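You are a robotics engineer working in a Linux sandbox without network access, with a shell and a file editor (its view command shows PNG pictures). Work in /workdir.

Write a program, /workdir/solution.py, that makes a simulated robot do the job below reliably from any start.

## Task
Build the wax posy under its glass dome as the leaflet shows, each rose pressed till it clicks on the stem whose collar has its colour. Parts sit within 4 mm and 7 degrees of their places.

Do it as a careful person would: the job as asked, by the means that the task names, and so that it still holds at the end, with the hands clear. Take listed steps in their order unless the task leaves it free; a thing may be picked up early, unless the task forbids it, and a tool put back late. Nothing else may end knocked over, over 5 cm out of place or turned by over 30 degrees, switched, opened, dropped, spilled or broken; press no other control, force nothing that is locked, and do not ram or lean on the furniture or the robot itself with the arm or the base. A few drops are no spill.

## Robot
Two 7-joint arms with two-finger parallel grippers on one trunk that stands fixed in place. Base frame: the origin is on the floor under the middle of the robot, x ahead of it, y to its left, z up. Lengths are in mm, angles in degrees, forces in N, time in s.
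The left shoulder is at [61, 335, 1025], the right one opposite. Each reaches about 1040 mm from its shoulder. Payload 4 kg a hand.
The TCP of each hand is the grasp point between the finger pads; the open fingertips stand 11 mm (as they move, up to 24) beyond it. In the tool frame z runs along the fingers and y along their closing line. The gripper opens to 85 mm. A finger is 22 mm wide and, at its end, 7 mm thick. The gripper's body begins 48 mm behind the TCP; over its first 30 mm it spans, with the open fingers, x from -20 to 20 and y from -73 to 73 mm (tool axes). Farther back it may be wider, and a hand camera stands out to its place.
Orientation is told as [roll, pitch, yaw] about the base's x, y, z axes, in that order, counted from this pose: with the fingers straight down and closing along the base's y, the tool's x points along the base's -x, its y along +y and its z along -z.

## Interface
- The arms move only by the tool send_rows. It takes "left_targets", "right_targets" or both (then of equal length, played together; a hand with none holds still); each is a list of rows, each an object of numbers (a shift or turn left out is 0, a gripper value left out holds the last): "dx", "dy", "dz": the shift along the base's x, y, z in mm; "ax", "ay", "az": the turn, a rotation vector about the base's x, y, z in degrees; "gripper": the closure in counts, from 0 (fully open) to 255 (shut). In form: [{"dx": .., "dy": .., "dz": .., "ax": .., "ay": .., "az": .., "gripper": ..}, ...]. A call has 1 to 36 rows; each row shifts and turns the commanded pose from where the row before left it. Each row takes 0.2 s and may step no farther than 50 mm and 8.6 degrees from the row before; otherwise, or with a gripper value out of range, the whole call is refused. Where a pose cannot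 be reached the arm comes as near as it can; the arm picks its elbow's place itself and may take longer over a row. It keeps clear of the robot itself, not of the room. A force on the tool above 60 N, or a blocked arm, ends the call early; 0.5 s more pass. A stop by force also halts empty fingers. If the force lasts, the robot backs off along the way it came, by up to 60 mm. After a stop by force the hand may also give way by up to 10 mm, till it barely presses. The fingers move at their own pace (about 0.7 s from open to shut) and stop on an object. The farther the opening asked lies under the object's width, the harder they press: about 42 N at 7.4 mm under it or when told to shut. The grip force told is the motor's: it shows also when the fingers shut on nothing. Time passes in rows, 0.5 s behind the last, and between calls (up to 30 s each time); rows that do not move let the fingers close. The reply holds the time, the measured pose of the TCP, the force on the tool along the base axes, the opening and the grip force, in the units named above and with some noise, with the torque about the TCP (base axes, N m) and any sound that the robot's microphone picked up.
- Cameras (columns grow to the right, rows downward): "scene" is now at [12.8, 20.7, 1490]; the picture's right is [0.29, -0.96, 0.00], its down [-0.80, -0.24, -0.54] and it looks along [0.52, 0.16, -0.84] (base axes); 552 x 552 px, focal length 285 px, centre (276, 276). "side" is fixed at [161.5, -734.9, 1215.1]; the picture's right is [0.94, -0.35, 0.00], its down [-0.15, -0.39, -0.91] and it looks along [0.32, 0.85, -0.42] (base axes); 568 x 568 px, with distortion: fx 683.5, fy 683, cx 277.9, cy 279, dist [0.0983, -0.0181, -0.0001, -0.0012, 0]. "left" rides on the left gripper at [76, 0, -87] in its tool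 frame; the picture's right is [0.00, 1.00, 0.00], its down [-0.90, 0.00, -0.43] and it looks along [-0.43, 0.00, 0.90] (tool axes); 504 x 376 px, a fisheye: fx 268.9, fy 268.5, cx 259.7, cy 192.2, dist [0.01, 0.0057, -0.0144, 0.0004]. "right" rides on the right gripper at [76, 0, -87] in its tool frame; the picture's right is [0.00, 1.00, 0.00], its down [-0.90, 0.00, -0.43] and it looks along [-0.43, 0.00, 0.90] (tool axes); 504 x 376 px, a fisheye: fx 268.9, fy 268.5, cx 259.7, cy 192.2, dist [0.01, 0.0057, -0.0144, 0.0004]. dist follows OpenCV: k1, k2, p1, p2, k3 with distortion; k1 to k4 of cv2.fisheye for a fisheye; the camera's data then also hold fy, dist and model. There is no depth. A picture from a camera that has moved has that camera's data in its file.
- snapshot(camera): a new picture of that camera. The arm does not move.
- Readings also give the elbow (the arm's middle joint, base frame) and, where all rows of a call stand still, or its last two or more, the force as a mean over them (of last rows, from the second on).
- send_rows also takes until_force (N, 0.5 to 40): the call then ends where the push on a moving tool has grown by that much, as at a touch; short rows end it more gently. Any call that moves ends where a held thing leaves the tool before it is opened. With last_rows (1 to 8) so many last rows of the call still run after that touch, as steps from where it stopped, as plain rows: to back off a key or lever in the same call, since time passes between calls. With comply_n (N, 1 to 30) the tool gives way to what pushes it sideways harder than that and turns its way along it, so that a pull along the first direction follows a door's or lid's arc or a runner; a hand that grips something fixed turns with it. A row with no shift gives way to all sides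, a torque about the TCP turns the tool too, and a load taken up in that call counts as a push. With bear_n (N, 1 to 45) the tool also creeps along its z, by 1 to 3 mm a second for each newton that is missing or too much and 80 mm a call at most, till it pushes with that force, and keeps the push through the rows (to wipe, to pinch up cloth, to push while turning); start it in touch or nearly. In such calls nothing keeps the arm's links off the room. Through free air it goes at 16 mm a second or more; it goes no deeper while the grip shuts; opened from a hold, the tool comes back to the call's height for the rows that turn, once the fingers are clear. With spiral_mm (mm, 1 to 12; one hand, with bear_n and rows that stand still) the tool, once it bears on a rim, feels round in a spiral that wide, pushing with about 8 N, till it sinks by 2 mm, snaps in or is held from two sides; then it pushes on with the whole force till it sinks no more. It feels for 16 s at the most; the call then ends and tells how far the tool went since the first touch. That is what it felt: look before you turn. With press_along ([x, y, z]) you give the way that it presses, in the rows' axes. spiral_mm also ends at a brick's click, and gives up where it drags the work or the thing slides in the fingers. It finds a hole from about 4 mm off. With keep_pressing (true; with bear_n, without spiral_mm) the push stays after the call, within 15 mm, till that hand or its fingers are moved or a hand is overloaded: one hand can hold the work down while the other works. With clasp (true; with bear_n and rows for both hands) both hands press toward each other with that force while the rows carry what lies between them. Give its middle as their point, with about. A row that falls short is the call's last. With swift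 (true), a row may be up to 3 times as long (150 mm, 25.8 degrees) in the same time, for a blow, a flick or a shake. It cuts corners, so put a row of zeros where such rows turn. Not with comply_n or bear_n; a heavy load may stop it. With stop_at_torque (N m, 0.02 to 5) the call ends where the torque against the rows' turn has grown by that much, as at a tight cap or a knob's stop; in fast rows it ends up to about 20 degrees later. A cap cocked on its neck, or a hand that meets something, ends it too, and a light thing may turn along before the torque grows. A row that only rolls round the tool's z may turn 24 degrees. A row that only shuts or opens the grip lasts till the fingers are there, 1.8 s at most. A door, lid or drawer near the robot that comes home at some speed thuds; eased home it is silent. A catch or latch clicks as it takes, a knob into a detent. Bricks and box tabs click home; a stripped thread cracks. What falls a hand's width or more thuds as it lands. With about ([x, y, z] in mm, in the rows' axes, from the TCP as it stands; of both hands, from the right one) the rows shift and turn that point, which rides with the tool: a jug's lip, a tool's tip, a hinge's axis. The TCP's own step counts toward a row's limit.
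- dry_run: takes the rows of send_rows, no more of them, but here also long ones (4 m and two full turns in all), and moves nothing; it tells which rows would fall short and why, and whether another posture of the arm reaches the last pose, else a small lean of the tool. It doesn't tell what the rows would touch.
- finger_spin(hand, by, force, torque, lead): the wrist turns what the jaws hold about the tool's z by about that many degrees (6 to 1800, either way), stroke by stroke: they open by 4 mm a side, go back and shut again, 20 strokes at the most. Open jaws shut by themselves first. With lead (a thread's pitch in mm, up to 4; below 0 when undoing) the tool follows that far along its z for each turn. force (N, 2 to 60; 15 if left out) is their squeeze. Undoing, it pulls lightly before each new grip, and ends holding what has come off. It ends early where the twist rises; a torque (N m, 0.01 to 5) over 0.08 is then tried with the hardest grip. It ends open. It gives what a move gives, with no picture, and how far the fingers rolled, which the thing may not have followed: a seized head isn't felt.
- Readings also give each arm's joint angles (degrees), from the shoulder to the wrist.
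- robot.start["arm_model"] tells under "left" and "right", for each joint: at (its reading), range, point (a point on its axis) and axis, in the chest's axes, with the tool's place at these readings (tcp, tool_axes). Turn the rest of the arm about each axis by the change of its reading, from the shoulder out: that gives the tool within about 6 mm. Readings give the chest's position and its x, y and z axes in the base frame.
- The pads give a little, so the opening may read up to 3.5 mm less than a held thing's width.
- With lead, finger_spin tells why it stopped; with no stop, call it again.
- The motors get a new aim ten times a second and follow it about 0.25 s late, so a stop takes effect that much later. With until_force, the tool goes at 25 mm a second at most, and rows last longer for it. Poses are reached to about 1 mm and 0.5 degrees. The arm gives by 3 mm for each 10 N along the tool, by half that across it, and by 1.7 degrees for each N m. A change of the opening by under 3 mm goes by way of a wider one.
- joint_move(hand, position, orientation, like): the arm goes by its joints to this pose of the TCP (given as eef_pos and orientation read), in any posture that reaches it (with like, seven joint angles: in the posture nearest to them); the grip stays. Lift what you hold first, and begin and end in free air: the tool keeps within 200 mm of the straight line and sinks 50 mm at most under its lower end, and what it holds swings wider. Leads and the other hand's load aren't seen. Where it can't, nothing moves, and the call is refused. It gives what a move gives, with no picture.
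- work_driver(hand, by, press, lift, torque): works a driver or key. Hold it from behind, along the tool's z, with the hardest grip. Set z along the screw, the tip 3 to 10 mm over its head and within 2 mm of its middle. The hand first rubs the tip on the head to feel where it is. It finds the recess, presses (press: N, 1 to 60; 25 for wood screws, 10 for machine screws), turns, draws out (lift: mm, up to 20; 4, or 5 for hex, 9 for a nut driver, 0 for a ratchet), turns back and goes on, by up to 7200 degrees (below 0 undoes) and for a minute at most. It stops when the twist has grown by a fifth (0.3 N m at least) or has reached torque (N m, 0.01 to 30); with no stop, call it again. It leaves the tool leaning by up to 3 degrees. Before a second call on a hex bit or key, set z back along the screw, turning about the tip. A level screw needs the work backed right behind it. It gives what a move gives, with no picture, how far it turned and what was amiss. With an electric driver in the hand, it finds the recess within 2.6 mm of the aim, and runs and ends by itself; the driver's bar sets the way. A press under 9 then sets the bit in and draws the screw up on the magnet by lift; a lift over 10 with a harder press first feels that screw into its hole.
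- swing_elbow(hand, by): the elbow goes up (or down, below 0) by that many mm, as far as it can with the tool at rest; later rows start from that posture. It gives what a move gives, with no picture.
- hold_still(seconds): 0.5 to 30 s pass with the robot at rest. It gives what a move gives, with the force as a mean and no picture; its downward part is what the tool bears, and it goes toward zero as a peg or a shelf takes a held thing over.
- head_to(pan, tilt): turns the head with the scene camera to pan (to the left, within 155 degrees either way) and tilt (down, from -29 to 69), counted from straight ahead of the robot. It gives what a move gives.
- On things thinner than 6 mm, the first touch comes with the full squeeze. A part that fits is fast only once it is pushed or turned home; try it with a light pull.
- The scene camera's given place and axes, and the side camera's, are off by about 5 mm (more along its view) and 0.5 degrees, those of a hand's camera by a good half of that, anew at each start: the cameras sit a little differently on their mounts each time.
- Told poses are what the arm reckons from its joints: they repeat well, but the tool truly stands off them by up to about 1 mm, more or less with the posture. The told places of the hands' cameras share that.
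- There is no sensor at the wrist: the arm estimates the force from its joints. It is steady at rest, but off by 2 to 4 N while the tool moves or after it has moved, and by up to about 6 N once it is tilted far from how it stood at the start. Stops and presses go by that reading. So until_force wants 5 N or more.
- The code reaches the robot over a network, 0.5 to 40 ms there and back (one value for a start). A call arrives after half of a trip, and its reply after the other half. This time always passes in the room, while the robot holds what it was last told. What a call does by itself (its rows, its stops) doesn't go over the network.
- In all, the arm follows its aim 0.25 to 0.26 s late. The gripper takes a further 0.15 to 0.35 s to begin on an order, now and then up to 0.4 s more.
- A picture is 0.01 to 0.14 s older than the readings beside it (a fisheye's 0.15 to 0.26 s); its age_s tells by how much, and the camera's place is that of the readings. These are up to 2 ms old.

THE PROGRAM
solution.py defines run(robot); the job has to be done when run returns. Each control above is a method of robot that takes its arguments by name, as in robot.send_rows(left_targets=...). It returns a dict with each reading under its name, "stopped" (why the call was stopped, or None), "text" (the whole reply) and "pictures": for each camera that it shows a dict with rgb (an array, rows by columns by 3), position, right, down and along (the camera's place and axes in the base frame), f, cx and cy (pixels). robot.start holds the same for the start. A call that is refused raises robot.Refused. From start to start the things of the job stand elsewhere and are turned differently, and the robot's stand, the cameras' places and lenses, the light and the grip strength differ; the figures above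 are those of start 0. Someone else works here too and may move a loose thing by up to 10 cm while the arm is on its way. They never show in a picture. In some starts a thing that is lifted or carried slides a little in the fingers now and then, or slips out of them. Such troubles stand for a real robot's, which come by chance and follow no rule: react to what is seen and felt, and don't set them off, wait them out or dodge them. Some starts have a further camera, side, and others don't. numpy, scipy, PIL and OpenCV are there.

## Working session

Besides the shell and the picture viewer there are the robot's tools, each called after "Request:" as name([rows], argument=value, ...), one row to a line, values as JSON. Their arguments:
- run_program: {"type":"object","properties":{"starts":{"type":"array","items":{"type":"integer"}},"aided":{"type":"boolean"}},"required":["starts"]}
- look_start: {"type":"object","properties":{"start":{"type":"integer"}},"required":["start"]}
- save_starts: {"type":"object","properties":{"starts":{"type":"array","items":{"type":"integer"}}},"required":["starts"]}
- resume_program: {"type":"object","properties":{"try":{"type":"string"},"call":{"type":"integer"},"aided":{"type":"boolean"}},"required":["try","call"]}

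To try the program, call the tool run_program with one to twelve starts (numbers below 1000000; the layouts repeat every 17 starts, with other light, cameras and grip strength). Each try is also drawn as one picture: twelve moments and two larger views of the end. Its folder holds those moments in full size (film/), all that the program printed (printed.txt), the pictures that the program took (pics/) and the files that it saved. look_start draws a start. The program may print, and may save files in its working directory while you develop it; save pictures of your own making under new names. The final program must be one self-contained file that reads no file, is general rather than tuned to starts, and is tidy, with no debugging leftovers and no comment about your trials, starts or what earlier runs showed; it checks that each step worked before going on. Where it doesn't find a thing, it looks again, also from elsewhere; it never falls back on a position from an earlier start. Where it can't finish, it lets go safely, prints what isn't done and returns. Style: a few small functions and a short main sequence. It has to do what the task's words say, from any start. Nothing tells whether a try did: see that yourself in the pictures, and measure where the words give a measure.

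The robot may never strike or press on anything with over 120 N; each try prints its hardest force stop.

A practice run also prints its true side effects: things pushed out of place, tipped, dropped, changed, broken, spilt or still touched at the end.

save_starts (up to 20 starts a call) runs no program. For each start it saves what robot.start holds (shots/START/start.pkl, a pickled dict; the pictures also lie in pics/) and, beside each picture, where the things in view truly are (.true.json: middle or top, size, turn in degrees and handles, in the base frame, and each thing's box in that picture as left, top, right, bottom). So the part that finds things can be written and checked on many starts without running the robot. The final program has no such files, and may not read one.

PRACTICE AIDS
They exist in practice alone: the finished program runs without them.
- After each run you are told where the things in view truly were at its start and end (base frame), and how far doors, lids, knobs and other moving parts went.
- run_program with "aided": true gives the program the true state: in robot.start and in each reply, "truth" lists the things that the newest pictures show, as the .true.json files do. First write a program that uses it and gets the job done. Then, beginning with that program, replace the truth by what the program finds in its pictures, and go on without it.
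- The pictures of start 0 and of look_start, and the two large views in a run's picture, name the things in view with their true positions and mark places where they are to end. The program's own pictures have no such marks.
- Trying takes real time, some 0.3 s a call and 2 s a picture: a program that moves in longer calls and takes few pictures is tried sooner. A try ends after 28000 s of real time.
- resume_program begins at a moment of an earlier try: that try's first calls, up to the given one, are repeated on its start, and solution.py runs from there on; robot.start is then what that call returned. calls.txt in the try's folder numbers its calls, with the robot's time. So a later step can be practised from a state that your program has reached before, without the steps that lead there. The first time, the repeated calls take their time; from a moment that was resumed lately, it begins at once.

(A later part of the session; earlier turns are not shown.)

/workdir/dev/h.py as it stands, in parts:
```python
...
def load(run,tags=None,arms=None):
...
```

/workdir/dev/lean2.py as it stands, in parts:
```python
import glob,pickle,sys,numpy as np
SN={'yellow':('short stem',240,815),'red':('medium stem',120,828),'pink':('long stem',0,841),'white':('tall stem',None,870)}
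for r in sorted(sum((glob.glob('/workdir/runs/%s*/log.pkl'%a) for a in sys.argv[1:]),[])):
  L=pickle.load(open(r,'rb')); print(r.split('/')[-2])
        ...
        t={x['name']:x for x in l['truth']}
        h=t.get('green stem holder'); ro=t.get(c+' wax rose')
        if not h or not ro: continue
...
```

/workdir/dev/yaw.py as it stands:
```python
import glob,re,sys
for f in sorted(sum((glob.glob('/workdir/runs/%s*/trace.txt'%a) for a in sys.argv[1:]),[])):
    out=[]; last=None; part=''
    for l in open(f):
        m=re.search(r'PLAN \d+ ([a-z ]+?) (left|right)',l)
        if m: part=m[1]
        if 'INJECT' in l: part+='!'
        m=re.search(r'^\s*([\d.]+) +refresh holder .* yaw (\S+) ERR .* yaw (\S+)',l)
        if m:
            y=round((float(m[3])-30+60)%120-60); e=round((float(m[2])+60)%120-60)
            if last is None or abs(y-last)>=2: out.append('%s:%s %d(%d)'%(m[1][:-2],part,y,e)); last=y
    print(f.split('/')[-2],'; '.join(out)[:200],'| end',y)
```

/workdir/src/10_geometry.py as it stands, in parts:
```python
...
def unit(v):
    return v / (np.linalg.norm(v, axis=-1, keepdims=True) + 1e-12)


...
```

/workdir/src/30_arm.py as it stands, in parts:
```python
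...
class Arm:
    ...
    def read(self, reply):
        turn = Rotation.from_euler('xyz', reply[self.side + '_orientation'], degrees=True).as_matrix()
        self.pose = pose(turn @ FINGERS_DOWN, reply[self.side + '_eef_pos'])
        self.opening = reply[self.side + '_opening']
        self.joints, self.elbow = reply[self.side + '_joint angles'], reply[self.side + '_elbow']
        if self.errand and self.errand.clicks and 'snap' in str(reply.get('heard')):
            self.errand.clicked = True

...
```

View /workdir/pics/ends_c.png

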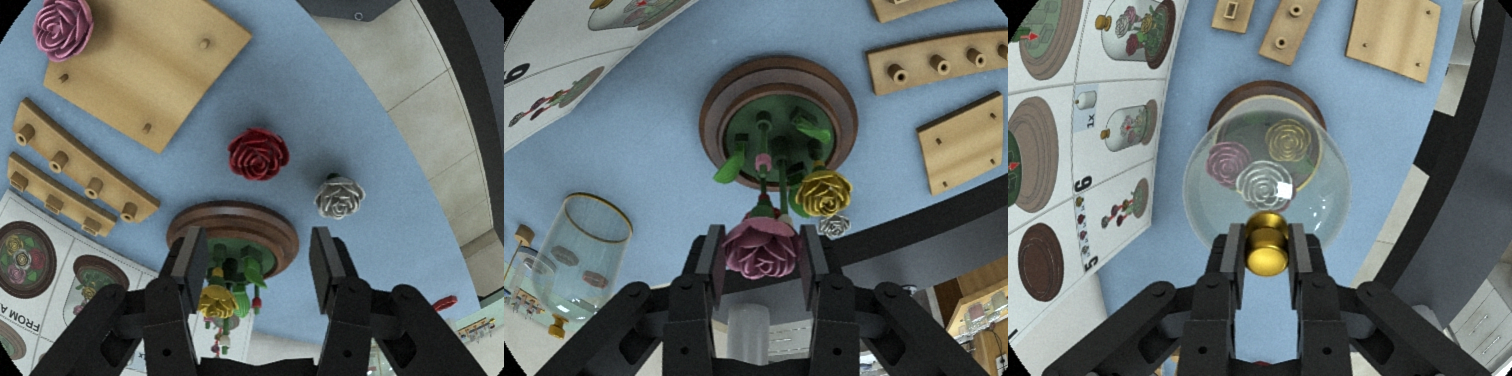

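```bash
cd /workdir; grep -h "refresh \(yellow\|red\|pink\|white\) rose" runs/026_*/trace.txt | cut -c8-170 | sort -k2,2 -s | head -60; grep -n -A28 "PLAN .* pink rose" runs/026_start937709/trace.txt | cut -c1-200 | head -40
```

```text
  refresh pink rose share 0.69 presence 0.94 moved [ 0.3 -0.3  0.2] at [478.6  47.7 840.5] tilt 0 ERR [-0.4 -1.3 -0.5] true tilt 1 yaw -143.0
  refresh pink rose share 0.77 presence 1.00 moved [0.1 0.2 0.6] at [629.1  50.4 842. ] tilt 1 ERR [0.1 0.4 1. ] true tilt 0 yaw -149.0
  refresh pink rose share 0.77 presence 0.99 moved [-0.   3.   0.5] at [629.1  52.4 841.2] tilt 2 ERR [0.1 0.4 0.2] true tilt 3 yaw -140.0
  refresh pink rose share 0.81 presence 1.00 moved [0.3 0.7 0.5] at [578.8  51.5 842.8] tilt 1 ERR [0.8 0.5 1.8] true tilt 0 yaw 122.0
  refresh pink rose share 0.75 presence 0.99 moved [-0.1 -0.4  0.7] at [478.7 100.8 841.5] tilt 0 ERR [-0.3 -0.2  0.5] true tilt 1 yaw 78.0
  refresh pink rose share 0.61 presence 0.91 moved [2.3 1.2 0. ] at [532.3  52.4 840.3] tilt 1 ERR [-0.7  0.4 -0.7] true tilt 3 yaw 77.0
  refresh pink rose share 0.65 presence 0.94 moved [0.2 0.3 0.3] at [480.2 103.1 841.3] tilt 0 ERR [0.2 1.1 0.3] true tilt 3 yaw -16.0
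  refresh pink rose share 0.66 presence 0.99 moved [-0.6 -0.   0.5] at [477.6 101.  841.3] tilt 0 ERR [-1.4  0.   0.3] true tilt 0 yaw -90.0
  refresh pink rose share 0.79 presence 1.00 moved [0.4 0.2 0.8] at [579.3  51.2 841.4] tilt 1 ERR [-1.7  0.2  0.4] true tilt 1 yaw -133.0
  refresh pink rose share 0.71 presence 0.92 moved [-1.  1.  1.] at [478.9  50.4 840.9] tilt 1 ERR [ 0.9 -0.6 -0.1] true tilt 2 yaw 24.0
  refresh pink rose share 0.79 presence 1.00 moved [-0.  -0.1  1. ] at [579.6 -49.6 841.3] tilt 1 ERR [ 0.6 -0.6  0.3] true tilt 0 yaw -2.0
  refresh pink rose share 0.81 presence 1.00 moved [-0.3  2.7  0.3] at [477.8  53.7 841.2] tilt 2 ERR [ 0.8 -0.3  0.2] true tilt 3 yaw -30.0
  refresh red rose share 0.81 presence 0.91 moved [ 0.5 -0.3  0.7] at [435.9  75.1 828.8] tilt 0 ERR [-0.1  0.1  0.8] true tilt 0 yaw -47.0
  refresh red rose share 0.81 presence 0.93 moved [0.2 0.2 0.4] at [586.1  74.5 828.1] tilt 0 ERR [ 0.1 -0.5  0.1] true tilt 1 yaw -96.0
  refresh red rose share 0.77 presence 0.93 moved [ 0.7 -0.5  0.9] at [586.7  76.  828.6] tilt 0 ERR [-0.3  1.   0.6] true tilt 0 yaw 99.0
  refresh red rose share 0.73 presence 0.91 moved [ 1.2 -1.8  0.9] at [536.4  73.  829.9] tilt 2 ERR [0.4 1.  1.9] true tilt 3 yaw -178.0
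  refresh red rose share 0.87 presence 0.81 moved [ 0.4 -0.4  0.6] at [434.8 123.8 828. ] tilt 0 ERR [ 0.8 -0.2  0. ] true tilt 1 yaw 88.0
  refresh red rose share 0.80 presence 0.94 moved [-0.1 -1.   1. ] at [486.9  74.7 828.6] tilt 0 ERR [-0.1 -0.3  0.6] true tilt 1 yaw -96.0
  refresh red rose share 0.82 presence 0.96 moved [ 0.2  0.1 -0. ] at [435.1 124.8 828.6] tilt 0 ERR [-0.9 -0.2  0.6] true tilt 1 yaw 95.0
  refresh red rose share 0.81 presence 0.97 moved [0.4 0.5 0.2] at [435.6 126.2 828.7] tilt 0 ERR [-0.4  0.2  0.7] true tilt 0 yaw -145.0
  refresh red rose share 0.74 presence 0.91 moved [-0.2  0.1  0.2] at [534.9  74.1 827.9] tilt 0 ERR [-1.1 -0.9 -0.1] true tilt 1 yaw -115.0
  refresh red rose share 0.79 presence 0.90 moved [-0.1 -0.2  0.4] at [438.1  75.3 827.5] tilt 0 ERR [ 0.1 -0.7 -0.5] true tilt 1 yaw -34.0
  refresh red rose share 0.81 presence 0.96 moved [0.5 0.3 0.5] at [536.4 -22.8 828.3] tilt 0 ERR [0.4 0.2 0.3] true tilt 0 yaw -36.0
  refresh red rose share 0.78 presence 0.86 moved [0.1 0.2 0.5] at [434.2  73.9 828.7] tilt 1 ERR [ 0.2 -0.1  0.7] true tilt 0 yaw -61.0
  refresh white rose share 0.54 presence 0.59 moved [0.2 0.3 0.4] at [451.4  51.2 870.2] tilt 0 ERR [ 0.4 -0.8  0.2] true tilt 2 yaw -95.0
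  refresh white rose share 0.70 presence 0.73 moved [-1.1  0.6  0.1] at [598.6  50.4 870.4] tilt 1 ERR [-0.4 -0.6  0.4] true tilt 1 yaw 87.0
  refresh white rose share 0.57 presence 0.69 moved [ 0.3 -0.5  0.8] at [600.3  49.6 870.4] tilt 0 ERR [-0.7 -0.4  0.4] true tilt 0 yaw -23.0
  refresh white rose share 0.65 presence 0.65 moved [0.4 0.1 0.4] at [548.9  50.1 870.8] tilt 0 ERR [-1.1 -0.9  0.8] true tilt 0 yaw 34.0
  refresh white rose share 0.68 presence 0.66 moved [0.6 1.  0.9] at [449.5 101.2 871.2] tilt 1 ERR [-0.5  0.2  1.2] true tilt 1 yaw -177.0
  refresh white rose share 0.82 presence 0.66 moved [0.3 0.3 0.7] at [500.9  52.1 870.1] tilt 0 ERR [-0.1  0.1  0.1] true tilt 0 yaw 95.0
  refresh white rose share 0.80 presence 0.61 moved [ 0.2 -0.3  0.8] at [449.9  99.3 870.5] tilt 1 ERR [-0.1  0.3  0.5] true tilt 0 yaw 43.0
  refresh white rose share 0.78 presence 0.92 moved [ 0.7 -0.   1.2] at [449.3  99.8 870.1] tilt 1 ERR [-0.7 -0.2  0.1] true tilt 0 yaw 60.0
  refresh white rose share 0.76 presence 0.75 moved [1.5 0.2 1. ] at [550.7  50.5 871.7] tilt 1 ERR [-2.3  0.5  1.7] true tilt 1 yaw 83.0
  refresh white rose share 0.67 presence 0.47 moved [1.  0.9 0.9] at [452.1  51.3 870.3] tilt 0 ERR [ 0.1 -0.7  0.3] true tilt 1 yaw 141.0
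  refresh white rose share 0.72 presence 0.84 moved [-1.1  1.7  0.4] at [549.4 -47.  869.8] tilt 2 ERR [ 0.4  0.  -0.2] true tilt 1 yaw -3.0
  refresh white rose share 0.74 presence 0.80 moved [0.3 2.2 0.4] at [450.1  51.1 870.2] tilt 1 ERR [0.1 0.1 0.2] true tilt 1 yaw 161.0
  refresh yellow rose share 0.74 presence 0.98 moved [-0.2 -0.4  0.3] at [433.6  24.4 814.3] tilt 1 ERR [-0.4 -0.6 -0.7] true tilt 1 yaw -18.0
  refresh yellow rose share 0.88 presence 0.98 moved [-0.6 -0.2 -0.2] at [586.1  25.1 814.5] tilt 1 ERR [ 0.1  1.1 -0.5] true tilt 0 yaw 0.0
  refresh yellow rose share 0.70 presence 1.00 moved [-0.1 -1.2 -0.1] at [585.3  22.8 814. ] tilt 1 ERR [ 0.3 -0.2 -1. ] true tilt 3 yaw -63.0
  refresh yellow rose share 0.84 presence 0.97 moved [0.5 1.6 0.9] at [536.6  26.1 816.9] tilt 1 ERR [ 0.6 -0.9  1.9] true tilt 3 yaw 24.0
  refresh yellow rose share 0.82 presence 0.94 moved [-0.2 -0.6  0.1] at [435.9  73.8 814.3] tilt 1 ERR [-0.1 -0.2 -0.7] true tilt 1 yaw -135.0
  refresh yellow rose share 0.71 presence 1.00 moved [-2.1 -0.7  0.4] at [484.   24.5 815.1] tilt 2 ERR [0.  0.5 0.1] true tilt 3 yaw -71.0
  refresh yellow rose share 0.72 presence 1.00 moved [-0.  -1.5  0.4] at [435.   72.4 815.3] tilt 1 ERR [-0.   0.4  0.3] true tilt 3 yaw -121.0
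  refresh yellow rose share 0.71 presence 0.99 moved [-0.5 -2.2 -0. ] at [435.2  73.3 814.8] tilt 2 ERR [ 0.2  1.3 -0.2] true tilt 3 yaw -105.0
  refresh yellow rose share 0.69 presence 0.99 moved [ 0.7 -1.9  0.1] at [537.3  22.4 814.1] tilt 2 ERR [-0.7 -0.6 -0.9] true tilt 3 yaw -18.0
  refresh yellow rose share 0.67 presence 0.96 moved [-0.7 -0.7  0.4] at [435.   23.5 814.4] tilt 1 ERR [-0.  -0.5 -0.6] true tilt 3 yaw -66.0
  refresh yellow rose share 0.77 presence 0.99 moved [-0.4 -0.6 -0. ] at [535.  -74.1 815.3] tilt 1 ERR [ 0.  -0.1  0.3] true tilt 1 yaw -146.0
  refresh yellow rose share 0.81 presence 0.98 moved [ 0.9  0.3 -0.1] at [437.1  24.9 815.1] tilt 0 ERR [1.1 0.9 0.1] true tilt 1 yaw -79.0
250: 895.9 PLAN 16 pink rose right direct cost 0.5 [ 489.7 -259.   778.5 -105.   -19.3    5.2] open 51 lean 20 cpu 0.3
251- 903.4   look 104 picture<take<install_one [ 490.  -258.3  848.6 -104.9  -19.6    5.1] j [25 38  6 95 14 59 46]
252- 903.4   still True score 0.97/0.98 moved [-0.6 -0.1  0. ] at [ 487.9 -263.3  758.3] tilt 0 ERR [-0.1  0.7  1.3] true tilt 0 yaw -105.0
253- 906.2   look 105 picture<take<install_one [ 489.4 -259.5  813.3 -104.9  -19.2    5.3] j [24 41  6 96 14 54 45]
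254- 906.2   still True score 0.98/0.98 moved [0.1 0.7 0. ] at [ 488.  -262.7  758.3] tilt 0 ERR [0.  1.3 1.3] true tilt 0 yaw -105.0
255- 910.0   take True opening 38.1 F [-0.9, 0.4, 1.0]
256- 918.0   look 106 aim<put<install_one [474.5  53.  921.2 -29.7 -10.1 -17.5] j [ 46  39 -12  78  31  65  80]
257- 918.0   refresh holder share 0.47 presence 0.47 moved [-0.1  0.1  0.1] at [450.   48.8 774.3] tilt 0 yaw 2 ERR [-0.  -0.2  0.3] true tilt 0 yaw 33.0
258- 918.0   refresh pink stem share 0.86 presence 0.69 moved [ 0.   0.2 -0.2] at [478.6  50.1 798.1] tilt 1 ERR [ 0.6 -0.9  0.1] true tilt 0 yaw -77.0
259- 918.0   hold share 0.78 moved [-0.4 -0.2  0.7] [-0.2  0.5  0.2] at [478.9  50.9 900.5] tilt 0 ERR [-0.1  0.9  1.5] true tilt 0 yaw -30.0
260- 920.0   look 107 aim<put<install_one [474.2  52.1 897.6 -30.2 -10.3 -17.4] j [ 46  40 -12  79  31  62  78]
261- 920.0   refresh holder share 0.38 presence 0.41 moved [ 0.1  0.1 -0.3] at [450.1  48.9 774. ] tilt 0 yaw 2 ERR [ 0.1 -0.1 -0. ] true tilt 0 yaw 33.0
262- 920.0   refresh pink stem share 0.81 presence 0.71 moved [ 0.1  0.  -0.1] at [478.8  50.1 797.9] tilt 1 ERR [ 0.8 -0.9 -0.1] true tilt 0 yaw -77.0
263- 925.1    reply {'heard': 'snap'}
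264- 925.8   feel left 0.9 of 8 xy [-0.1  0.8] snap steps [2.2 2.8 2.4 1.4 1.2] Fz [0 2 5]
265- 928.7   look 108 put<install_one<install [474.2  52.5 902.  -29.7 -10.4 -17.5] j [ 47  40 -11  79  31  63  79]
266- 928.7   refresh pink rose share 0.81 presence 1.00 moved [-0.3  2.7  0.3] at [477.8  53.7 841.2] tilt 2 ERR [ 0.8 -0.3  0.2] true tilt 3 yaw -30.0
267- 928.7 PLAN 17 white rose right direct cost 0.2 [326.9  56.7 778.5 -45.  -14.1 -14.1] open 51 lean 20 cpu 0.3
268- 935.1   look 109 picture<take<install_one [326.4  56.5 847.8 -45.  -14.3 -14.1] j [61 40 -9 92 28 60 48]
269- 935.1   still True score 0.87/1.01 moved [-1.5  0.6  0. ] at [328.5  54.2 758.3] tilt 0 ERR [-0.5  0.2  1.3] true tilt 0 yaw 146.0
270- 937.9   look 110 picture<take<install_one [326.   56.8 813.6 -45.2 -13.9 -14. ] j [62 43 -7 94 28 54 47]
271- 937.9   still True score 0.90/1.01 moved [ 0. -0.  0.] at [328.5  54.2 758.3] tilt 0 ERR [-0.5  0.2  1.3] true tilt 0 yaw 146.0
272- 941.5   take True opening 38.8 F [-0.1, 2.5, 1.3]
273- 947.3   look 111 aim<put<install_one [446.   53.7 950.2 -29.9 -10.3 -17.3] j [ 49  35 -11  78  28  68  80]
274- 947.3   refresh holder share 0.44 presence 0.51 moved [ 0.3 -0.1 -0.2] at [450.4  48.8 773.8] tilt 0 yaw 3 ERR [ 0.4 -0.2 -0.2] true tilt 0 yaw 32.0
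275- 947.3   refresh white stem share 0.54 presence 0.74 moved [-0. -0.  0.] at [450.   48.8 812.3] tilt 0 ERR [ 0.  -0.2  0.3] true tilt 0 yaw -111.0
276- 947.3   hold share 0.53 moved [ 0.3  0.2 -0.1] [-0.2  0.1  0.2] at [449.6  51.6 930. ] tilt 0 ERR [-1.4  0.6  2. ] true tilt 0 yaw 161.0
277- 949.4   look 112 aim<put<install_one [445.9  51.1 925.9 -29.9 -10.4 -17.3] j [ 49  36 -11  81  29  65  78]
278- 949.4   refresh holder share 0.44 presence 0.58 moved [ 0.1 -0.  -0.1] at [450.5  48.8 773.7] tilt 0 yaw 3 ERR [ 0.5 -0.2 -0.3] true tilt 0 yaw 32.0
```

```bash
cd /workdir; cat src/20_vision.py; sed -n 28,109p src/10_geometry.py; cat dev/w.py
```

```text
# ---------------------------------------------------------------- pictures

# Lower and upper limits of hue, saturation and brightness, from log ratios to the table's colour.
COLOURS = {
    'table': ((-180, 0, -0.9), (180, 0.1, 0.5)),
    'white': ((-75, 0.11, -0.6), (-20, 0.36, 1)),
    'green': ((-150, 0.2, -2.4), (-88, 3, 1)),
    'shaft': ((-150, 0.25, -2.4), (-68, 3, 0.1)),
    'leaf': ((-130, 0.52, -0.8), (-95, 3, 1)),
    'vivid': ((-135, 0.55, -2.4), (-90, 3, 1)),
    'yellow': ((-87, 0.68, -1.6), (-61, 4, 1)),
    'wood': ((-64, 0.38, -0.6), (-46, 0.8, 1)),
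    'walnut': ((-50, 0.26, -2.2), (-20, 1.2, -0.2)),
    'pink': ((-14, 0.3, -2), (25, 0.9, 1)),
    'red': ((-15, 0.85, -3), (15, 4, 0)),
    'rosy': ((-17, 0.3, -3), (25, 4, 1)),
    'deep rosy': ((-17, 0.74, -3), (25, 4, 1)),
    'cover': ((0, 9, 0), (0, 9, 0)),
}
# Edges that are told by how red, green and blue change from the inside to the outside.
CONTRASTS = {'hole': (.6, .6, .6), 'rubber': (.6, .6, .6), 'steel': (-.6, -.6, -.6), 'shaft': (.8, .2, .5),
             'gilt': (-.5, -.5, 1), 'within gilt': (.5, .5, -1)}


def table_colour(rgb):
    """The table is the bluest bright surface in view."""
    bright = rgb[rgb[..., 1] > 60]
    blueness = bright[:, 2] / (bright[:, 0] + 1)
    return np.median(bright[blueness > np.percentile(blueness, 90)], axis=0)


class View:
    """A picture of a hand's camera, with the hand's pose and a mask for each colour."""

    def __init__(self, arm, picture):
        self.arm, self.hand, self.opening = arm, arm.pose, arm.opening
        axes = Rotation.from_matrix(np.c_[picture['right'], picture['down'], picture['along']]).as_matrix()
        self.told = inverse(self.hand) @ pose(axes, picture['position'])
        self.focal = np.array([picture['f'], picture['fy']])
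        self.centre = np.array([picture['cx'], picture['cy']])
        self.bend = np.r_[picture['dist'][::-1], 1]
        self.rgb = picture['rgb'].astype(np.float32)
        smooth = cv2.GaussianBlur(self.rgb, (0, 0), 0.8) + 4
        if arm.table_colour is None:
            arm.table_colour = table_colour(smooth)
        log = np.log(smooth / arm.table_colour).astype(np.float32)
        red, blue = log[..., 0] - log[..., 1], log[..., 2] - log[..., 1]
        tones = np.dstack([np.degrees(np.arctan2(blue, red)), np.hypot(red, blue), log[..., 1]])
        self.masks = {name: cv2.inRange(tones, *np.float64(limits)) // 255 for name, limits in COLOURS.items()}
        self.masks['ridge'] = np.uint8(cv2.morphologyEx(log[..., 1], cv2.MORPH_TOPHAT, np.ones((11, 11))) > 0.2)
        height, width = self.rgb.shape[:2]
        coarse = np.dstack(np.meshgrid(np.arange(2, width, 4), np.arange(2, height, 4)))
        self.free = cv2.resize(np.uint8(self.sees(self.eye[:3, 3] + 500 * self.rays(coarse))), (width, height))

    @property
    def eye(self):
        return self.hand @ self.arm.mount @ self.told

    def pixels(self, points):
        local = apply(inverse(self.eye), points)
        side = np.linalg.norm(local[..., :2], axis=-1, keepdims=True) + 1e-9
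        off = np.arctan2(side, local[..., 2:])
        return self.centre + self.focal * local[..., :2] / side * off * np.polyval(self.bend, np.minimum(off, 1.3) ** 2)

    def rays(self, pixels):
        flat = (np.asarray(pixels, float) - self.centre) / self.focal
        off = bent = np.linalg.norm(flat, axis=-1, keepdims=True) + 1e-9
        for _ in range(4):
            off = bent / np.polyval(self.bend, off ** 2)
        return np.concatenate([flat / bent * np.sin(off), np.cos(off)], -1) @ self.eye[:3, :3].T

    def at_height(self, pixels, z):
        rays = self.rays(pixels)
        return self.eye[:3, 3] + rays * (z - self.eye[2, 3]) / np.minimum(rays[..., 2:], -1e-3)

    def sees(self, points):
        """Which points lie in the picture and not behind the gripper."""
        pixels = self.pixels(points)
        free = (pixels > 4).all(-1) & (pixels < np.array(self.rgb.shape[1::-1]) - 5).all(-1)
        free &= np.linalg.norm((pixels - self.centre) / self.focal, axis=-1) < 1
        start = (self.arm.mount @ self.told)[:3, 3]
        way = apply(inverse(self.hand), points) - start + 1e-9
        for low, high in finger_boxes(self.opening):
            a, b = (low - start) / way, (high - start) / way
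            enters = np.minimum(a, b).max(-1)
            free &= (enters > np.maximum(a, b).min(-1)) | (enters > 0.985)
        return free

    def discount(self, corners, dull):
        """Keeps the green of a thing from being taken for another's; on a dull one, bright green still counts."""
        area = cv2.fillConvexPoly(np.zeros_like(self.free), cv2.convexHull(np.int32(self.pixels(corners))), 1)
        elsewhere = 1 - cv2.dilate(area, np.ones((5, 5)))
        self.masks['green'] &= elsewhere | dull * self.masks['vivid']
        self.masks['shaft'] &= elsewhere | dull * (self.masks['vivid'] | self.masks['ridge'])

    def sample(self, image, pixels):
        flat = pixels.reshape(-1, pixels.shape[-2], 2).astype(np.float32)
        values = cv2.remap(np.float32(image), flat, None, cv2.INTER_LINEAR, borderMode=cv2.BORDER_REPLICATE)
        return values.reshape(pixels.shape[:-1] + image.shape[2:])


# ---------------------------------------------------------------- fitting shapes to pictures

def outline(view, shape, T):
    """For each piece of a shape, the points on its outline that are in sight, and their normals in the picture."""
    hulls = []
    for piece in shape:
        pixels = view.pixels(apply(T, piece.corners))
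        order = cv2.convexHull(pixels.astype(np.float32), returnPoints=False)[:, 0]
        order = np.r_[order, order[0]]
        sides = np.diff(pixels[order], axis=0)
        hulls.append((piece, piece.corners[order], pixels[order], sides, unit(sides[:, ::-1] * [1, -1])))
    eye = apply(inverse(T), view.eye[:3, 3])
    for piece, corners, _, sides, normals in hulls:
        ends = np.r_[0, np.cumsum(np.linalg.norm(sides, axis=1))]
        steps = np.arange(0, ends[-1], max(1.5, ends[-1] / 160))[1:]
        points = np.stack([np.interp(steps, ends, corners[:, k]) for k in range(3)], -1)
        normals = normals[np.searchsorted(ends, steps) - 1]
        outside = view.pixels(apply(T, points)) + 1.2 * normals
        keep = view.sees(apply(T, points)) | (piece.colour in ('rubber', 'steel'))
        for other, _, pixels, _, faces in hulls:
            if other is not piece and other.colour in COLOURS and piece.colour in COLOURS:
                before = np.linalg.norm(points - eye, axis=1) < np.linalg.norm(other.corners.mean(0) - eye) - 3
                beside = (outside @ faces.T - (pixels[:-1] * faces).sum(1)).max(1) > 0
                keep &= beside | before & (other.colour != piece.colour)
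        if keep.any() and piece.colour not in ('cover', 'glass'):
            yield piece, points[keep], normals[keep]


def find_edges(view, colour, pixels, normals, reach):
    """How far out along each normal the picture shows the edge, and how clearly."""
    steps = np.arange(-reach - 3, reach + 3.1, 0.5)
    lines = pixels[:, None] + steps[:, None] * normals[:, None]
    profile = view.sample(view.rgb, lines)
    change = (profile[:, 2:] + profile[:, 1:-1] - profile[:, :-2] - np.roll(profile, 1, 1)[:, :-2])[:, 1:]
    change, steps = change[:, 2:-2], steps[4:-3] - 0.25
    if colour in CONTRASTS:
        slope, gate = np.maximum(0, change @ CONTRASTS[colour]), 1
    else:
        inside = view.sample(view.masks[colour], lines)
        slope = np.linalg.norm(change, axis=2)
        gate = (inside[:, :-7] + inside[:, 1:-6]) * (2 - inside[:, 6:-1] - inside[:, 7:]) / 4
    strength = gate * slope / (slope + 25)
    peaks = (slope >= np.roll(slope, 1, 1)) & (slope > np.roll(slope, -1, 1))
    score = strength * peaks * np.exp(-0.5 * (steps / reach) ** 2)
    rows, best = np.arange(len(pixels)), score[:, 1:-1].argmax(1) + 1
    before, top, after = (slope[rows, best + k] for k in (-1, 0, 1))
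    offset = steps[best] + 0.25 * np.clip((after - before) / (2 * top - before - after + 1e-6), -1, 1)
    return offset, np.where(score[rows, best] > 0.12, strength[rows, best], 0)


def fit(shape, guess, views, spread, axes=None, reach=8, in_hand=False):
    """The pose near the guess at which a shape's outline lies on the edges in the pictures.

    The spread tells how far the guess may be off along and about the given axes, or else its own. With in_hand,
    poses count from the tool. Returns the pose and the share of the outline that was found.
    """
    def nudged(change):
        return axes @ pose(rot(*change[3:]), change[:3]) @ local

    axes, local = (guess, np.eye(4)) if axes is None else (axes, inverse(axes) @ guess)
    change, spread = np.zeros(6), np.asarray(spread, float) + 1e-4
    for reach in (reach, reach, (reach + 2) / 2, 3, 2, 2):
        T, slopes, offsets, weights = nudged(change), [np.zeros((0, 6))], [[]], [[]]
        for view in views:
            frame = view.hand if in_hand else np.eye(4)
            for piece, points, normals in outline(view, shape(view) if callable(shape) else shape, frame @ T):
                pixels = view.pixels(apply(frame @ T, points))
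                offset, weight = find_edges(view, piece.colour, pixels, normals, round(reach) + piece.rough - 1)
                shifted = view.pixels([apply(frame @ nudged(change + d), points) for d in 0.01 * np.eye(6)])
                slopes.append(100 * ((shifted - pixels) * normals).sum(-1).T / piece.rough)
                offsets.append(offset / piece.rough)
                weights.append(weight)
        slopes, offsets, weights = map(np.concatenate, (slopes, offsets, weights))
        step = np.zeros(6)
        for tolerance in np.geomspace(reach, max(0.5, reach / 5), 6):
            trust = weights / (1 + ((offsets - slopes @ step) / tolerance) ** 2) ** 2
            step = np.linalg.solve(slopes.T * trust @ slopes + np.diag(spread ** -2),
                                   slopes.T @ (trust * offsets) - change / spread ** 2)
        change += step
    found = (weights > 0) & (abs(offsets - slopes @ step) < 1)
    return nudged(change), found.sum() / max(len(found), 20)


def overlap(shape, T, views):
    """How well a shape, painted into the pictures, matches their colours: from 0 to 1."""
    pieces = [(piece.colour, apply(T, piece.corners)) for piece in shape if piece.colour in COLOURS]
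    colours, scores = sorted({colour for colour, _ in pieces} - {'cover'}) + ['cover'], []
    for view in views:
        pieces.sort(key=lambda piece: -np.linalg.norm(piece[1].mean(0) - view.eye[:3, 3]))
        hulls = [cv2.convexHull(view.pixels(corners).round().astype(np.int32)) for _, corners in pieces]
        painted = np.zeros(view.rgb.shape[:2], np.uint8)
        for (colour, _), hull in zip(pieces, hulls):
            cv2.fillConvexPoly(painted, hull, colours.index(colour) + 1)
        x, y, w, h = cv2.boundingRect(np.vstack(hulls))
        window = np.s_[max(y - 6, 0):max(y + h + 6, 0), max(x - 6, 0):max(x + w + 6, 0)]
        painted, free = painted[window], view.free[window] > 0
        if painted[free].any():
            near = (cv2.dilate(painted, np.ones((11, 11))) > 0) & free & (painted != len(colours))
            wanted = np.array([painted[near] == i for i in range(1, len(colours))])
            shown = np.array([view.masks[colour][window][near] > 0 for colour in colours[:-1]])
            scores.append((wanted & shown).any(0).sum() / max(1, (wanted | shown).any(0).sum()))
    return np.mean(scores) if scores else 0.


def calibrate(arm, views):
    """Corrects the camera's told place on the hand by where it sees the finger pads."""
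    guesses = [pose(p=shift) for shift in ((0, 0, 0), (3, 0, 3), (-3, 0, -3), (0, 3, 0), (0, -3, 0))]
    fits = [fit(pad_shape, guess, views[:2], [3, 3, 3, .3, .3, .3], in_hand=True) for guess in guesses]
    arm.mount = inverse(max(fits, key=lambda found: found[1])[0]) @ arm.mount
    arm.mount = inverse(fit(pad_shape, np.eye(4), views, [1, 1, 1, .3, .3, .3], reach=3, in_hand=True)[0]) @ arm.mount

# ---------------------------------------------------------------- geometry

UP = np.array([0., 0., 1.])
FINGERS_DOWN = np.diag([-1., 1., -1.])


def rot(x=0., y=0., z=0.):
    return cv2.Rodrigues(np.radians([x, y, z]))[0]


def rotvec(R):
    return Rotation.from_matrix(R).as_rotvec(degrees=True)


def pose(R=np.eye(3), p=(0, 0, 0)):
    T = np.eye(4)
    T[:3, :3], T[:3, 3] = R, p
    return T


def inverse(T):
    return pose(T[:3, :3].T, -T[:3, :3].T @ T[:3, 3])


def moved(T, shift):
    return pose(T[:3, :3], T[:3, 3] + shift)


def apply(T, points):
    return np.asarray(points, float) @ T[:3, :3].T + T[:3, 3]


def shift_between(a, b):
    return np.linalg.norm((a - b)[:3, 3])


def turn_between(a, b):
    return np.linalg.norm(rotvec(a[:3, :3].T @ b[:3, :3]))


def apart(a, b):
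    """The distance as seen from above."""
    return np.linalg.norm((a - b)[..., :2], axis=-1)


def unit(v):
    return v / (np.linalg.norm(v, axis=-1, keepdims=True) + 1e-12)


def angle(a, b):
    return np.degrees(np.arccos(np.clip(unit(a) @ unit(b), -1, 1)))


def heading(v):
    return np.degrees(np.arctan2(v[1], v[0]))


def toward(degrees):
    return np.array([np.cos(np.radians(degrees)), np.sin(np.radians(degrees)), 0.])


def wrap(degrees, period=360):
    return (degrees + period / 2) % period - period / 2


def swing(a, b):
    """The shortest rotation that takes direction a to direction b."""
    axis = np.cross(a, b)
    return rot(*(unit(axis) if np.linalg.norm(axis) > 1e-9 else np.array([1., 0, 0])) * angle(a, b))


def hand_turn(yaw, pitch=0.):
    """Orientation of a hand; a positive pitch leans it away from its camera."""
    return rot(z=yaw) @ rot(y=pitch) @ FINGERS_DOWN


def best_first(matches):
    """Sorts tuples by the score that each begins with."""
    return sorted(matches, key=lambda match: -match[0])


# rebuilds the World of a run as it was just before look number i (or after the last look, with i=None)
exec(open('/workdir/dev/t10.py').read().split("def world_of")[0])
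def rebuild(run,i,busy=None):
    L=log(run); W=World(FR()); last=max(k for k in range(i+1) if 'sweep' in L[k]['tag']); first=last
    while 'sweep' in L[first-1]['tag']: first-=1
    first=max(first,last-9); f='/tmp/tab_%s_%d.pkl'%(run,last)
    nxt=L[min(i+1,len(L)-1)]
    for p,T,d in zip(W.parts,nxt['poses'],nxt['done']): p.pose=T; p.done=d; p.score=0.8
    if not os.path.exists(f):
        t=Table([view(run,k) for k in range(first,last+1)],W.base.pose)
        ref=next((l['poses'] for l in L[last+1:] if 'sweep' not in l['tag']),nxt['poses'])
        t.add_strangers([types.SimpleNamespace(pose=T,corners=p.corners) for p,T in zip(W.parts,ref)]); pickle.dump(t.__dict__,open(f,'wb'))
    W.table=Table.__new__(Table); W.table.__dict__=pickle.load(open(f,'rb'))
    W.busy=W.arms[L[i]['cam']=='right']; W.busy.pose=L[i]['pose']; W.busy.opening=L[i]['opening']
    return W
def dumped(path):
    import gzip; d=pickle.load(gzip.open('/workdir/runs/'+path,'rb')); W=World(FR()); W.table=Table.__new__(Table); W.table.__dict__=d['table']; W.table.middle=d['poses'][0][:3,3]
    for p,T,done in zip(W.parts,d['poses'],d['done']): p.pose=T; p.done=done; p.score=0.8
    for a,T,j in zip(W.arms,d['arms'],d['joints']): a.pose=T; a.joints=j
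    W.busy=W.arms[d['busy']]; return W
def why(W,p,direct,n=5):
    room=Room(W,p); t0=time.time()
    G=sorted(direct_grasps(p,p.pose) if direct else rough_grasps(p),key=itemgetter(0))
    F=sorted(fitting(W,room,p,G),key=itemgetter(0))
    R=[(hand,o,a) for c,hand,o in G for a in W.arms if a.strain(hand)<1]
    print(p.name,'direct' if direct else 'rough',len(G),'reach',len(R),'fit',len(F),'best gap %.1f'%max([-99]+[room.gap(a,h,o,min(o-7,p.width)) for h,o,a in R]),'%.1fs'%(time.time()-t0))
    for cost,arm,hand,o in F[:n]:
        hold=inverse(hand)@p.pose; t0=time.time()
        goals=[g for *_,g in seatings(room,arm,p,hold,hand)] if direct else list(islice(lay_downs(W,room,arm,p,hold,hand),2))
        there,s=room.route(arm,arm.pose,moved(hand,70*UP),o)
        on=[room.route(arm,hand,moved(g,45*UP),p.width,apply(hold,p.corners)) for g in goals[:2]]
        print('   ',arm.side,'%.1f'%cost,arm.course(hand).round(),'there z %.0f s %.2f'%(there[-2][2,3],s),'goals',len(goals),['z %.0f s %.2f'%(w[-2][2,3],s) for w,s in on],'%.1fs'%(time.time()-t0))
def relief_pic(W,centre,half=50,size=300,without=None):
    i,j=cells(np.asarray(centre,float)); R=np.pad(Room(W,without).relief,half,mode='edge')[i:i+2*half,j:j+2*half]
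    return np.ascontiguousarray(cv2.resize(cv2.applyColorMap(np.uint8(np.clip((R-740)*4,0,255)),cv2.COLORMAP_JET)[::-1,::-1,::-1],(size,size),interpolation=cv2.INTER_NEAREST))
```

```bash
cd /workdir; cat > dev/lean3.py <<'E'
import glob,pickle,sys,re,numpy as np
exec(open('/workdir/src/10_geometry.py').read())
SN={'yellow':('short stem',240,815),'red':('medium stem',120,828),'pink':('long stem',0,841),'white':('tall stem',None,870)}
rows=[]
for r in sorted(sum((glob.glob('/workdir/runs/%s*/log.pkl'%a) for a in sys.argv[1:]),[])):
  L=pickle.load(open(r,'rb')); tr=open(r.replace('log.pkl','trace.txt')).read().split('\n')
  for c,(s,d,z) in SN.items():
    if d is None: continue
    prev=None
    for i,l in enumerate(L):
        t={x['name']:x for x in l['truth']}
        h=t.get('green stem holder'); ro=t.get(c+' wax rose')
        if not h or not ro: continue
        a=np.radians((h['yaw']-30+60)%120-60+(d or 0)); so=np.array(h['centre'][:2])+29.1*np.array([np.cos(a),np.sin(a)])
        off=np.array(ro['centre'][:2])-so
        if np.linalg.norm(off)<10:
            if abs(ro['centre'][2]-z)>1.5: prev=(off,ro['tilt'],h['yaw']); continue
            if not l['tag'].startswith('put') or prev is None: break
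            H=l['pose']; x=unit(H[:2,0]); y=np.array([-x[1],x[0]]); M=np.array([x,y])
            k=next(n for n,q in enumerate(tr) if re.search(r'look %d '%i,q)); fl=next(q for q in tr[k::-1] if 'feel left' in q)
            xy=np.array(re.search(r'xy \[(.*?)\]',fl)[1].split(),float)
            rows.append((ro['tilt'],'%s %-6s %s t%d off(x,y hand) %5.1f %5.1f | hover %5.1f %5.1f t%d | defl %4.1f %4.1f | lean %.0f dyaw %d | %s'%(r.split('/')[-2][-6:],c,l['cam'][0],ro['tilt'],*(M@off),*(M@prev[0]),prev[1],*(M@xy),M[0]@H[:2,2]*60,h['yaw']-prev[2],re.sub(r' +',' ',fl[fl.index('steps'):][-30:])),M@off,M@xy,M@prev[0])); break
rows.sort(key=lambda r:-r[0])
print(len(rows),np.bincount([r[0] for r in rows]))
for r in rows[:int(24)]: print(r[1])
for name,sel in (('t>=2',[r for r in rows if r[0]>=2]),('t<2',[r for r in rows if r[0]<2])):
    print(name,[ (np.mean([r[k] for r in sel],0).round(1),np.std([r[k] for r in sel],0).round(1)) for k in (2,3,4)])
E
python3 dev/lean3.py 024 025 026 027
```

```text
130 [45 42 10 32  1]
tart62 red    r t4 off(x,y hand)  -3.7  -1.2 | hover  -0.4   0.4 t1 | defl -0.2 -0.3 | lean -19 dyaw 0 | . 2.1 2.3 2.3 1.2] Fz [0 0 2]
tart54 yellow r t3 off(x,y hand)  -1.9   2.3 | hover   0.1   1.2 t2 | defl -0.5  0.5 | lean -19 dyaw 0 | .1 2.2 2.8 1.7 1. ] Fz [0 1 3]
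tart55 pink   l t3 off(x,y hand)  -2.6  -1.6 | hover  -1.4   0.3 t3 | defl -0.3 -0.7 | lean -20 dyaw 0 | steps [2.2 1.3] Fz [2 4]
tart56 pink   r t3 off(x,y hand)   2.4  -0.9 | hover  -1.0   0.2 t1 | defl  0.2 -0.5 | lean -21 dyaw 0 | .3 3.1 1.8 1.5 1.2] Fz [1 2 5]
tart57 pink   r t3 off(x,y hand)   2.7  -2.5 | hover  -1.1  -0.1 t1 | defl  0.6  0.2 | lean -21 dyaw 0 | . 2.5 2.6 2.1 1.1] Fz [0 1 4]
tart60 pink   r t3 off(x,y hand)  -3.2   0.7 | hover  -1.0   0.3 t2 | defl -0.8 -0.2 | lean -18 dyaw 0 | .5 2.8 2.6 1.5 0.9] Fz [0 0 4]
tart62 pink   r t3 off(x,y hand)  -1.8   3.1 | hover   1.7   1.0 t0 | defl  0.1 -0.4 | lean -20 dyaw 0 | .8 2.5 1.9 2.8 1.5] Fz [0 1 4]
tart19 pink   r t3 off(x,y hand)   3.3   2.5 | hover  -1.5   0.8 t0 | defl  0.7  0.8 | lean -21 dyaw 0 | .3 2.7 2.2 2.4 1.3] Fz [0 2 4]
tart21 pink   r t3 off(x,y hand)   3.9   1.1 | hover  -1.8  -1.1 t0 | defl  0.9 -0.3 | lean -21 dyaw 0 | .1 2.8 2.6 1.5 1.1] Fz [0 2 4]
tart24 yellow r t3 off(x,y hand)   0.1   2.2 | hover   0.8   0.9 t3 | defl -0.7  1.1 | lean -20 dyaw 0 | .2 2.5 2.1 2.3 0.5] Fz [0 1 5]
tart25 yellow r t3 off(x,y hand)   2.8  -1.4 | hover   2.8   1.5 t3 | defl -0.6  0.3 | lean -23 dyaw 0 | .5 2.7 2.5 1.1 1.1] Fz [0 2 6]
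tart49 pink   r t3 off(x,y hand)   3.5   2.0 | hover  -1.5  -0.1 t0 | defl -0.9 -0.4 | lean -21 dyaw 0 | s [2.7 2.4 2.7 2.7] Fz [0 0 2]
399605 yellow r t3 off(x,y hand)   3.1  -0.0 | hover  -1.2  -0.5 t2 | defl  1.1  0.2 | lean -23 dyaw -1 | .7 1.9 3.1 1.5 1. ] Fz [0 2 5]
399605 pink   r t3 off(x,y hand)   2.4  -2.1 | hover  -1.3   0.4 t1 | defl  2.0  0.2 | lean -22 dyaw 0 | .1 2.4 2.4 2. 0.9] Fz [1 3 4]
590691 yellow r t3 off(x,y hand)  -2.2   1.5 | hover   1.8   0.6 t1 | defl -0.5 -0.3 | lean -21 dyaw 0 | .7 2.5 2.4 1.9 1. ] Fz [0 1 4]
590691 red    r t3 off(x,y hand)  -3.4   1.2 | hover  -0.5  -0.2 t2 | defl -0.1 -0.4 | lean -19 dyaw 0 | .3 2.1 3.3 1.6 1.2] Fz [0 1 3]
726605 yellow l t3 off(x,y hand)   2.8  -0.8 | hover   0.9   0.5 t4 | defl  0.6 -0.7 | lean -24 dyaw 0 | .7 2.5 2.8 1.9 1.7] Fz [0 0 2]
726605 pink   r t3 off(x,y hand)   1.8   2.8 | hover  -1.7   0.8 t1 | defl  0.3 -0.1 | lean -20 dyaw 0 | s [2. 2.9 1.8 1.2] Fz [0 1 3]
769408 yellow l t3 off(x,y hand)   1.8   1.0 | hover   1.4  -0.4 t1 | defl  0.3  0.1 | lean -22 dyaw 0 | .5 2.4 2.2 2.5 1.7] Fz [2 2 4]
769408 pink   l t3 off(x,y hand)  -1.5   2.7 | hover  -1.5   2.7 t2 | defl  0.6 -0.3 | lean -18 dyaw 0 | .8 2.7 2.4 1.6 1.1] Fz [2 3 8]
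824490 yellow l t3 off(x,y hand)   1.8   1.0 | hover   1.8   1.0 t3 | defl -0.0  0.4 | lean -23 dyaw 0 | .8 2.5 2.5 2.2 1.3] Fz [1 1 4]
826593 yellow r t3 off(x,y hand)   1.8   0.7 | hover   0.6  -0.0 t2 | defl  0.2 -1.0 | lean -22 dyaw 0 | .3 2.2 2.4 2.4 1.4] Fz [1 3 5]
886095 yellow l t3 off(x,y hand)   1.4   0.2 | hover  -0.5   1.4 t4 | defl  1.0 -0.2 | lean -24 dyaw 0 | .3 1.8 2.4 2.3 2. ] Fz [1 2 4]
937709 pink   r t3 off(x,y hand)   3.8  -2.4 | hover  -0.7   1.4 t0 | defl  0.5 -0.6 | lean -21 dyaw -1 | .2 2.8 2.4 1.4 1.2] Fz [0 2 5]
t>=2 [(array([0.4, 0.3]), array([2.5, 1.6])), (array([0.1, 0. ]), array([0.6, 0.5])), (array([-0.2,  0.2]), array([1.4, 1.2]))]
t<2 [(array([ 0.1, -0. ]), array([0.6, 0.6])), (array([ 0.1, -0.1]), array([0.5, 0.4])), (array([-0.2,  0. ]), array([0.9, 0.7]))]
```

```bash
cd /workdir; python3 dev/yaw.py 026 027 | cut -c1-190; grep -h "refresh holder" runs/026_*/trace.txt | python3 -c "
import sys,re,numpy as np
e=[]
for l in sys.stdin:
    m=re.search(r'yaw (\S+) ERR .* yaw (\S+)',l)
    if m: e.append((float(m[1])-float(m[2])+30+60)%120-60)
print(len(e),np.mean(e),np.std(e))"; grep -A14 "PLAN 1 holder" runs/026_start937709/trace.txt | cut -c1-170 | tail -9
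```

```text
026_start284751 141:holder 0(0); 700:yellow stem -2(-2) | end -2
026_start32480 143:holder 0(0) | end 0
026_start399605 141:holder 0(0); 609:pink rose -2(-2) | end -2
026_start590691 138:holder 0(0) | end 0
026_start694144 146:holder 1(1) | end 2
026_start726605 145:holder -1(-1) | end -1
026_start769408 141:holder 0(0) | end 0
026_start824490 144:holder 0(-1) | end -1
026_start826593 179:holder 1(1) | end 1
026_start886095 146:holder 0(0); 619:pink stem -2(-1) | end -2
026_start936422 132:holder 0(0) | end -1
026_start937709 146:holder 0(0); 585:red stem 2(2) | end 2
027_start126294 130:holder 0(0) | end 0
027_start174913 143:holder 0(0) | end 0
027_start274878 141:holder -1(0) | end -2
027_start277641 134:holder 0(0) | end 1
027_start414377 138:holder 0(0); 865:yellow rose -4(-4); 917:yellow rose -6(-6); 1188:yellow rose -9(-9); 1439:yellow rose -11(-11); 1529:yellow rose -13(-13) | end -13
027_start424377 146:holder -3(-3) | end -4
027_start518937 138:holder 0(0) | end 0
027_start522753 148:holder -1(0) | end -1
027_start57952 141:holder 0(0) | end 1
027_start723212 167:holder -1(0); 886:white rose 1(4) | end 1
027_start864684 233:holder 1(0); 737:leaf 6(6) | end 7
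027_start967712 279:holder 0(0); 713:leaf -2(-1) | end -2
350 0.07142857142857142 0.8472042858961564
 135.3   look 13 aim<put<install_one [454.1  49.9 864.4 165.1   2.5  11.4] j [ 22  43 -18  81   8  68 -26]
 135.3   refresh base share 0.66 presence 0.40 moved [-2.3  0.   0.2] at [448.3  50.3 754.9] tilt 0 ERR [-1.7  0.3  1.9] true tilt 0 yaw -90.0
 135.3   hold share 0.94 moved [0.  0.1 0.8] [ 0.7 -0.3  4.5] at [450.5  50.4 834.7] tilt 0 yaw -4 ERR [-1.5  0.4  0.7] true tilt 0 yaw 25.0
 137.9   look 14 aim<put<install_one [451.6  50.  839.9 169.3   2.3  11.6] j [ 23  44 -16  83   7  64 -29]
 137.9   refresh base share 0.74 presence 0.25 moved [ 0.  -0.1 -0.1] at [448.3  50.2 754.8] tilt 0 ERR [-1.7  0.2  1.8] true tilt 0 yaw -90.0
 143.6   feel left -0.4 of 9 xy [-0.3  0.3]  steps [2.9 2.1 2.4 2.3 2.8] Fz [0 0 1]
 146.5   look 15 put<install_one<install [451.6  50.  844.5 169.8   2.3  11.5] j [ 23  44 -16  83   7  64 -29]
 146.5   refresh holder share 0.97 presence 0.83 moved [-0.6  0.7 -1.1] at [447.7  50.9 774.2] tilt 0 yaw -0 ERR [-2.3 -0.1  0.2] true tilt 0 yaw 30.0
 162.4   look 16 picture<look_from<inspect [469.4 -43.3 856.6  -0.3   0.2   0.1] j [ 27  37 -12  91   9  52 137]
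```

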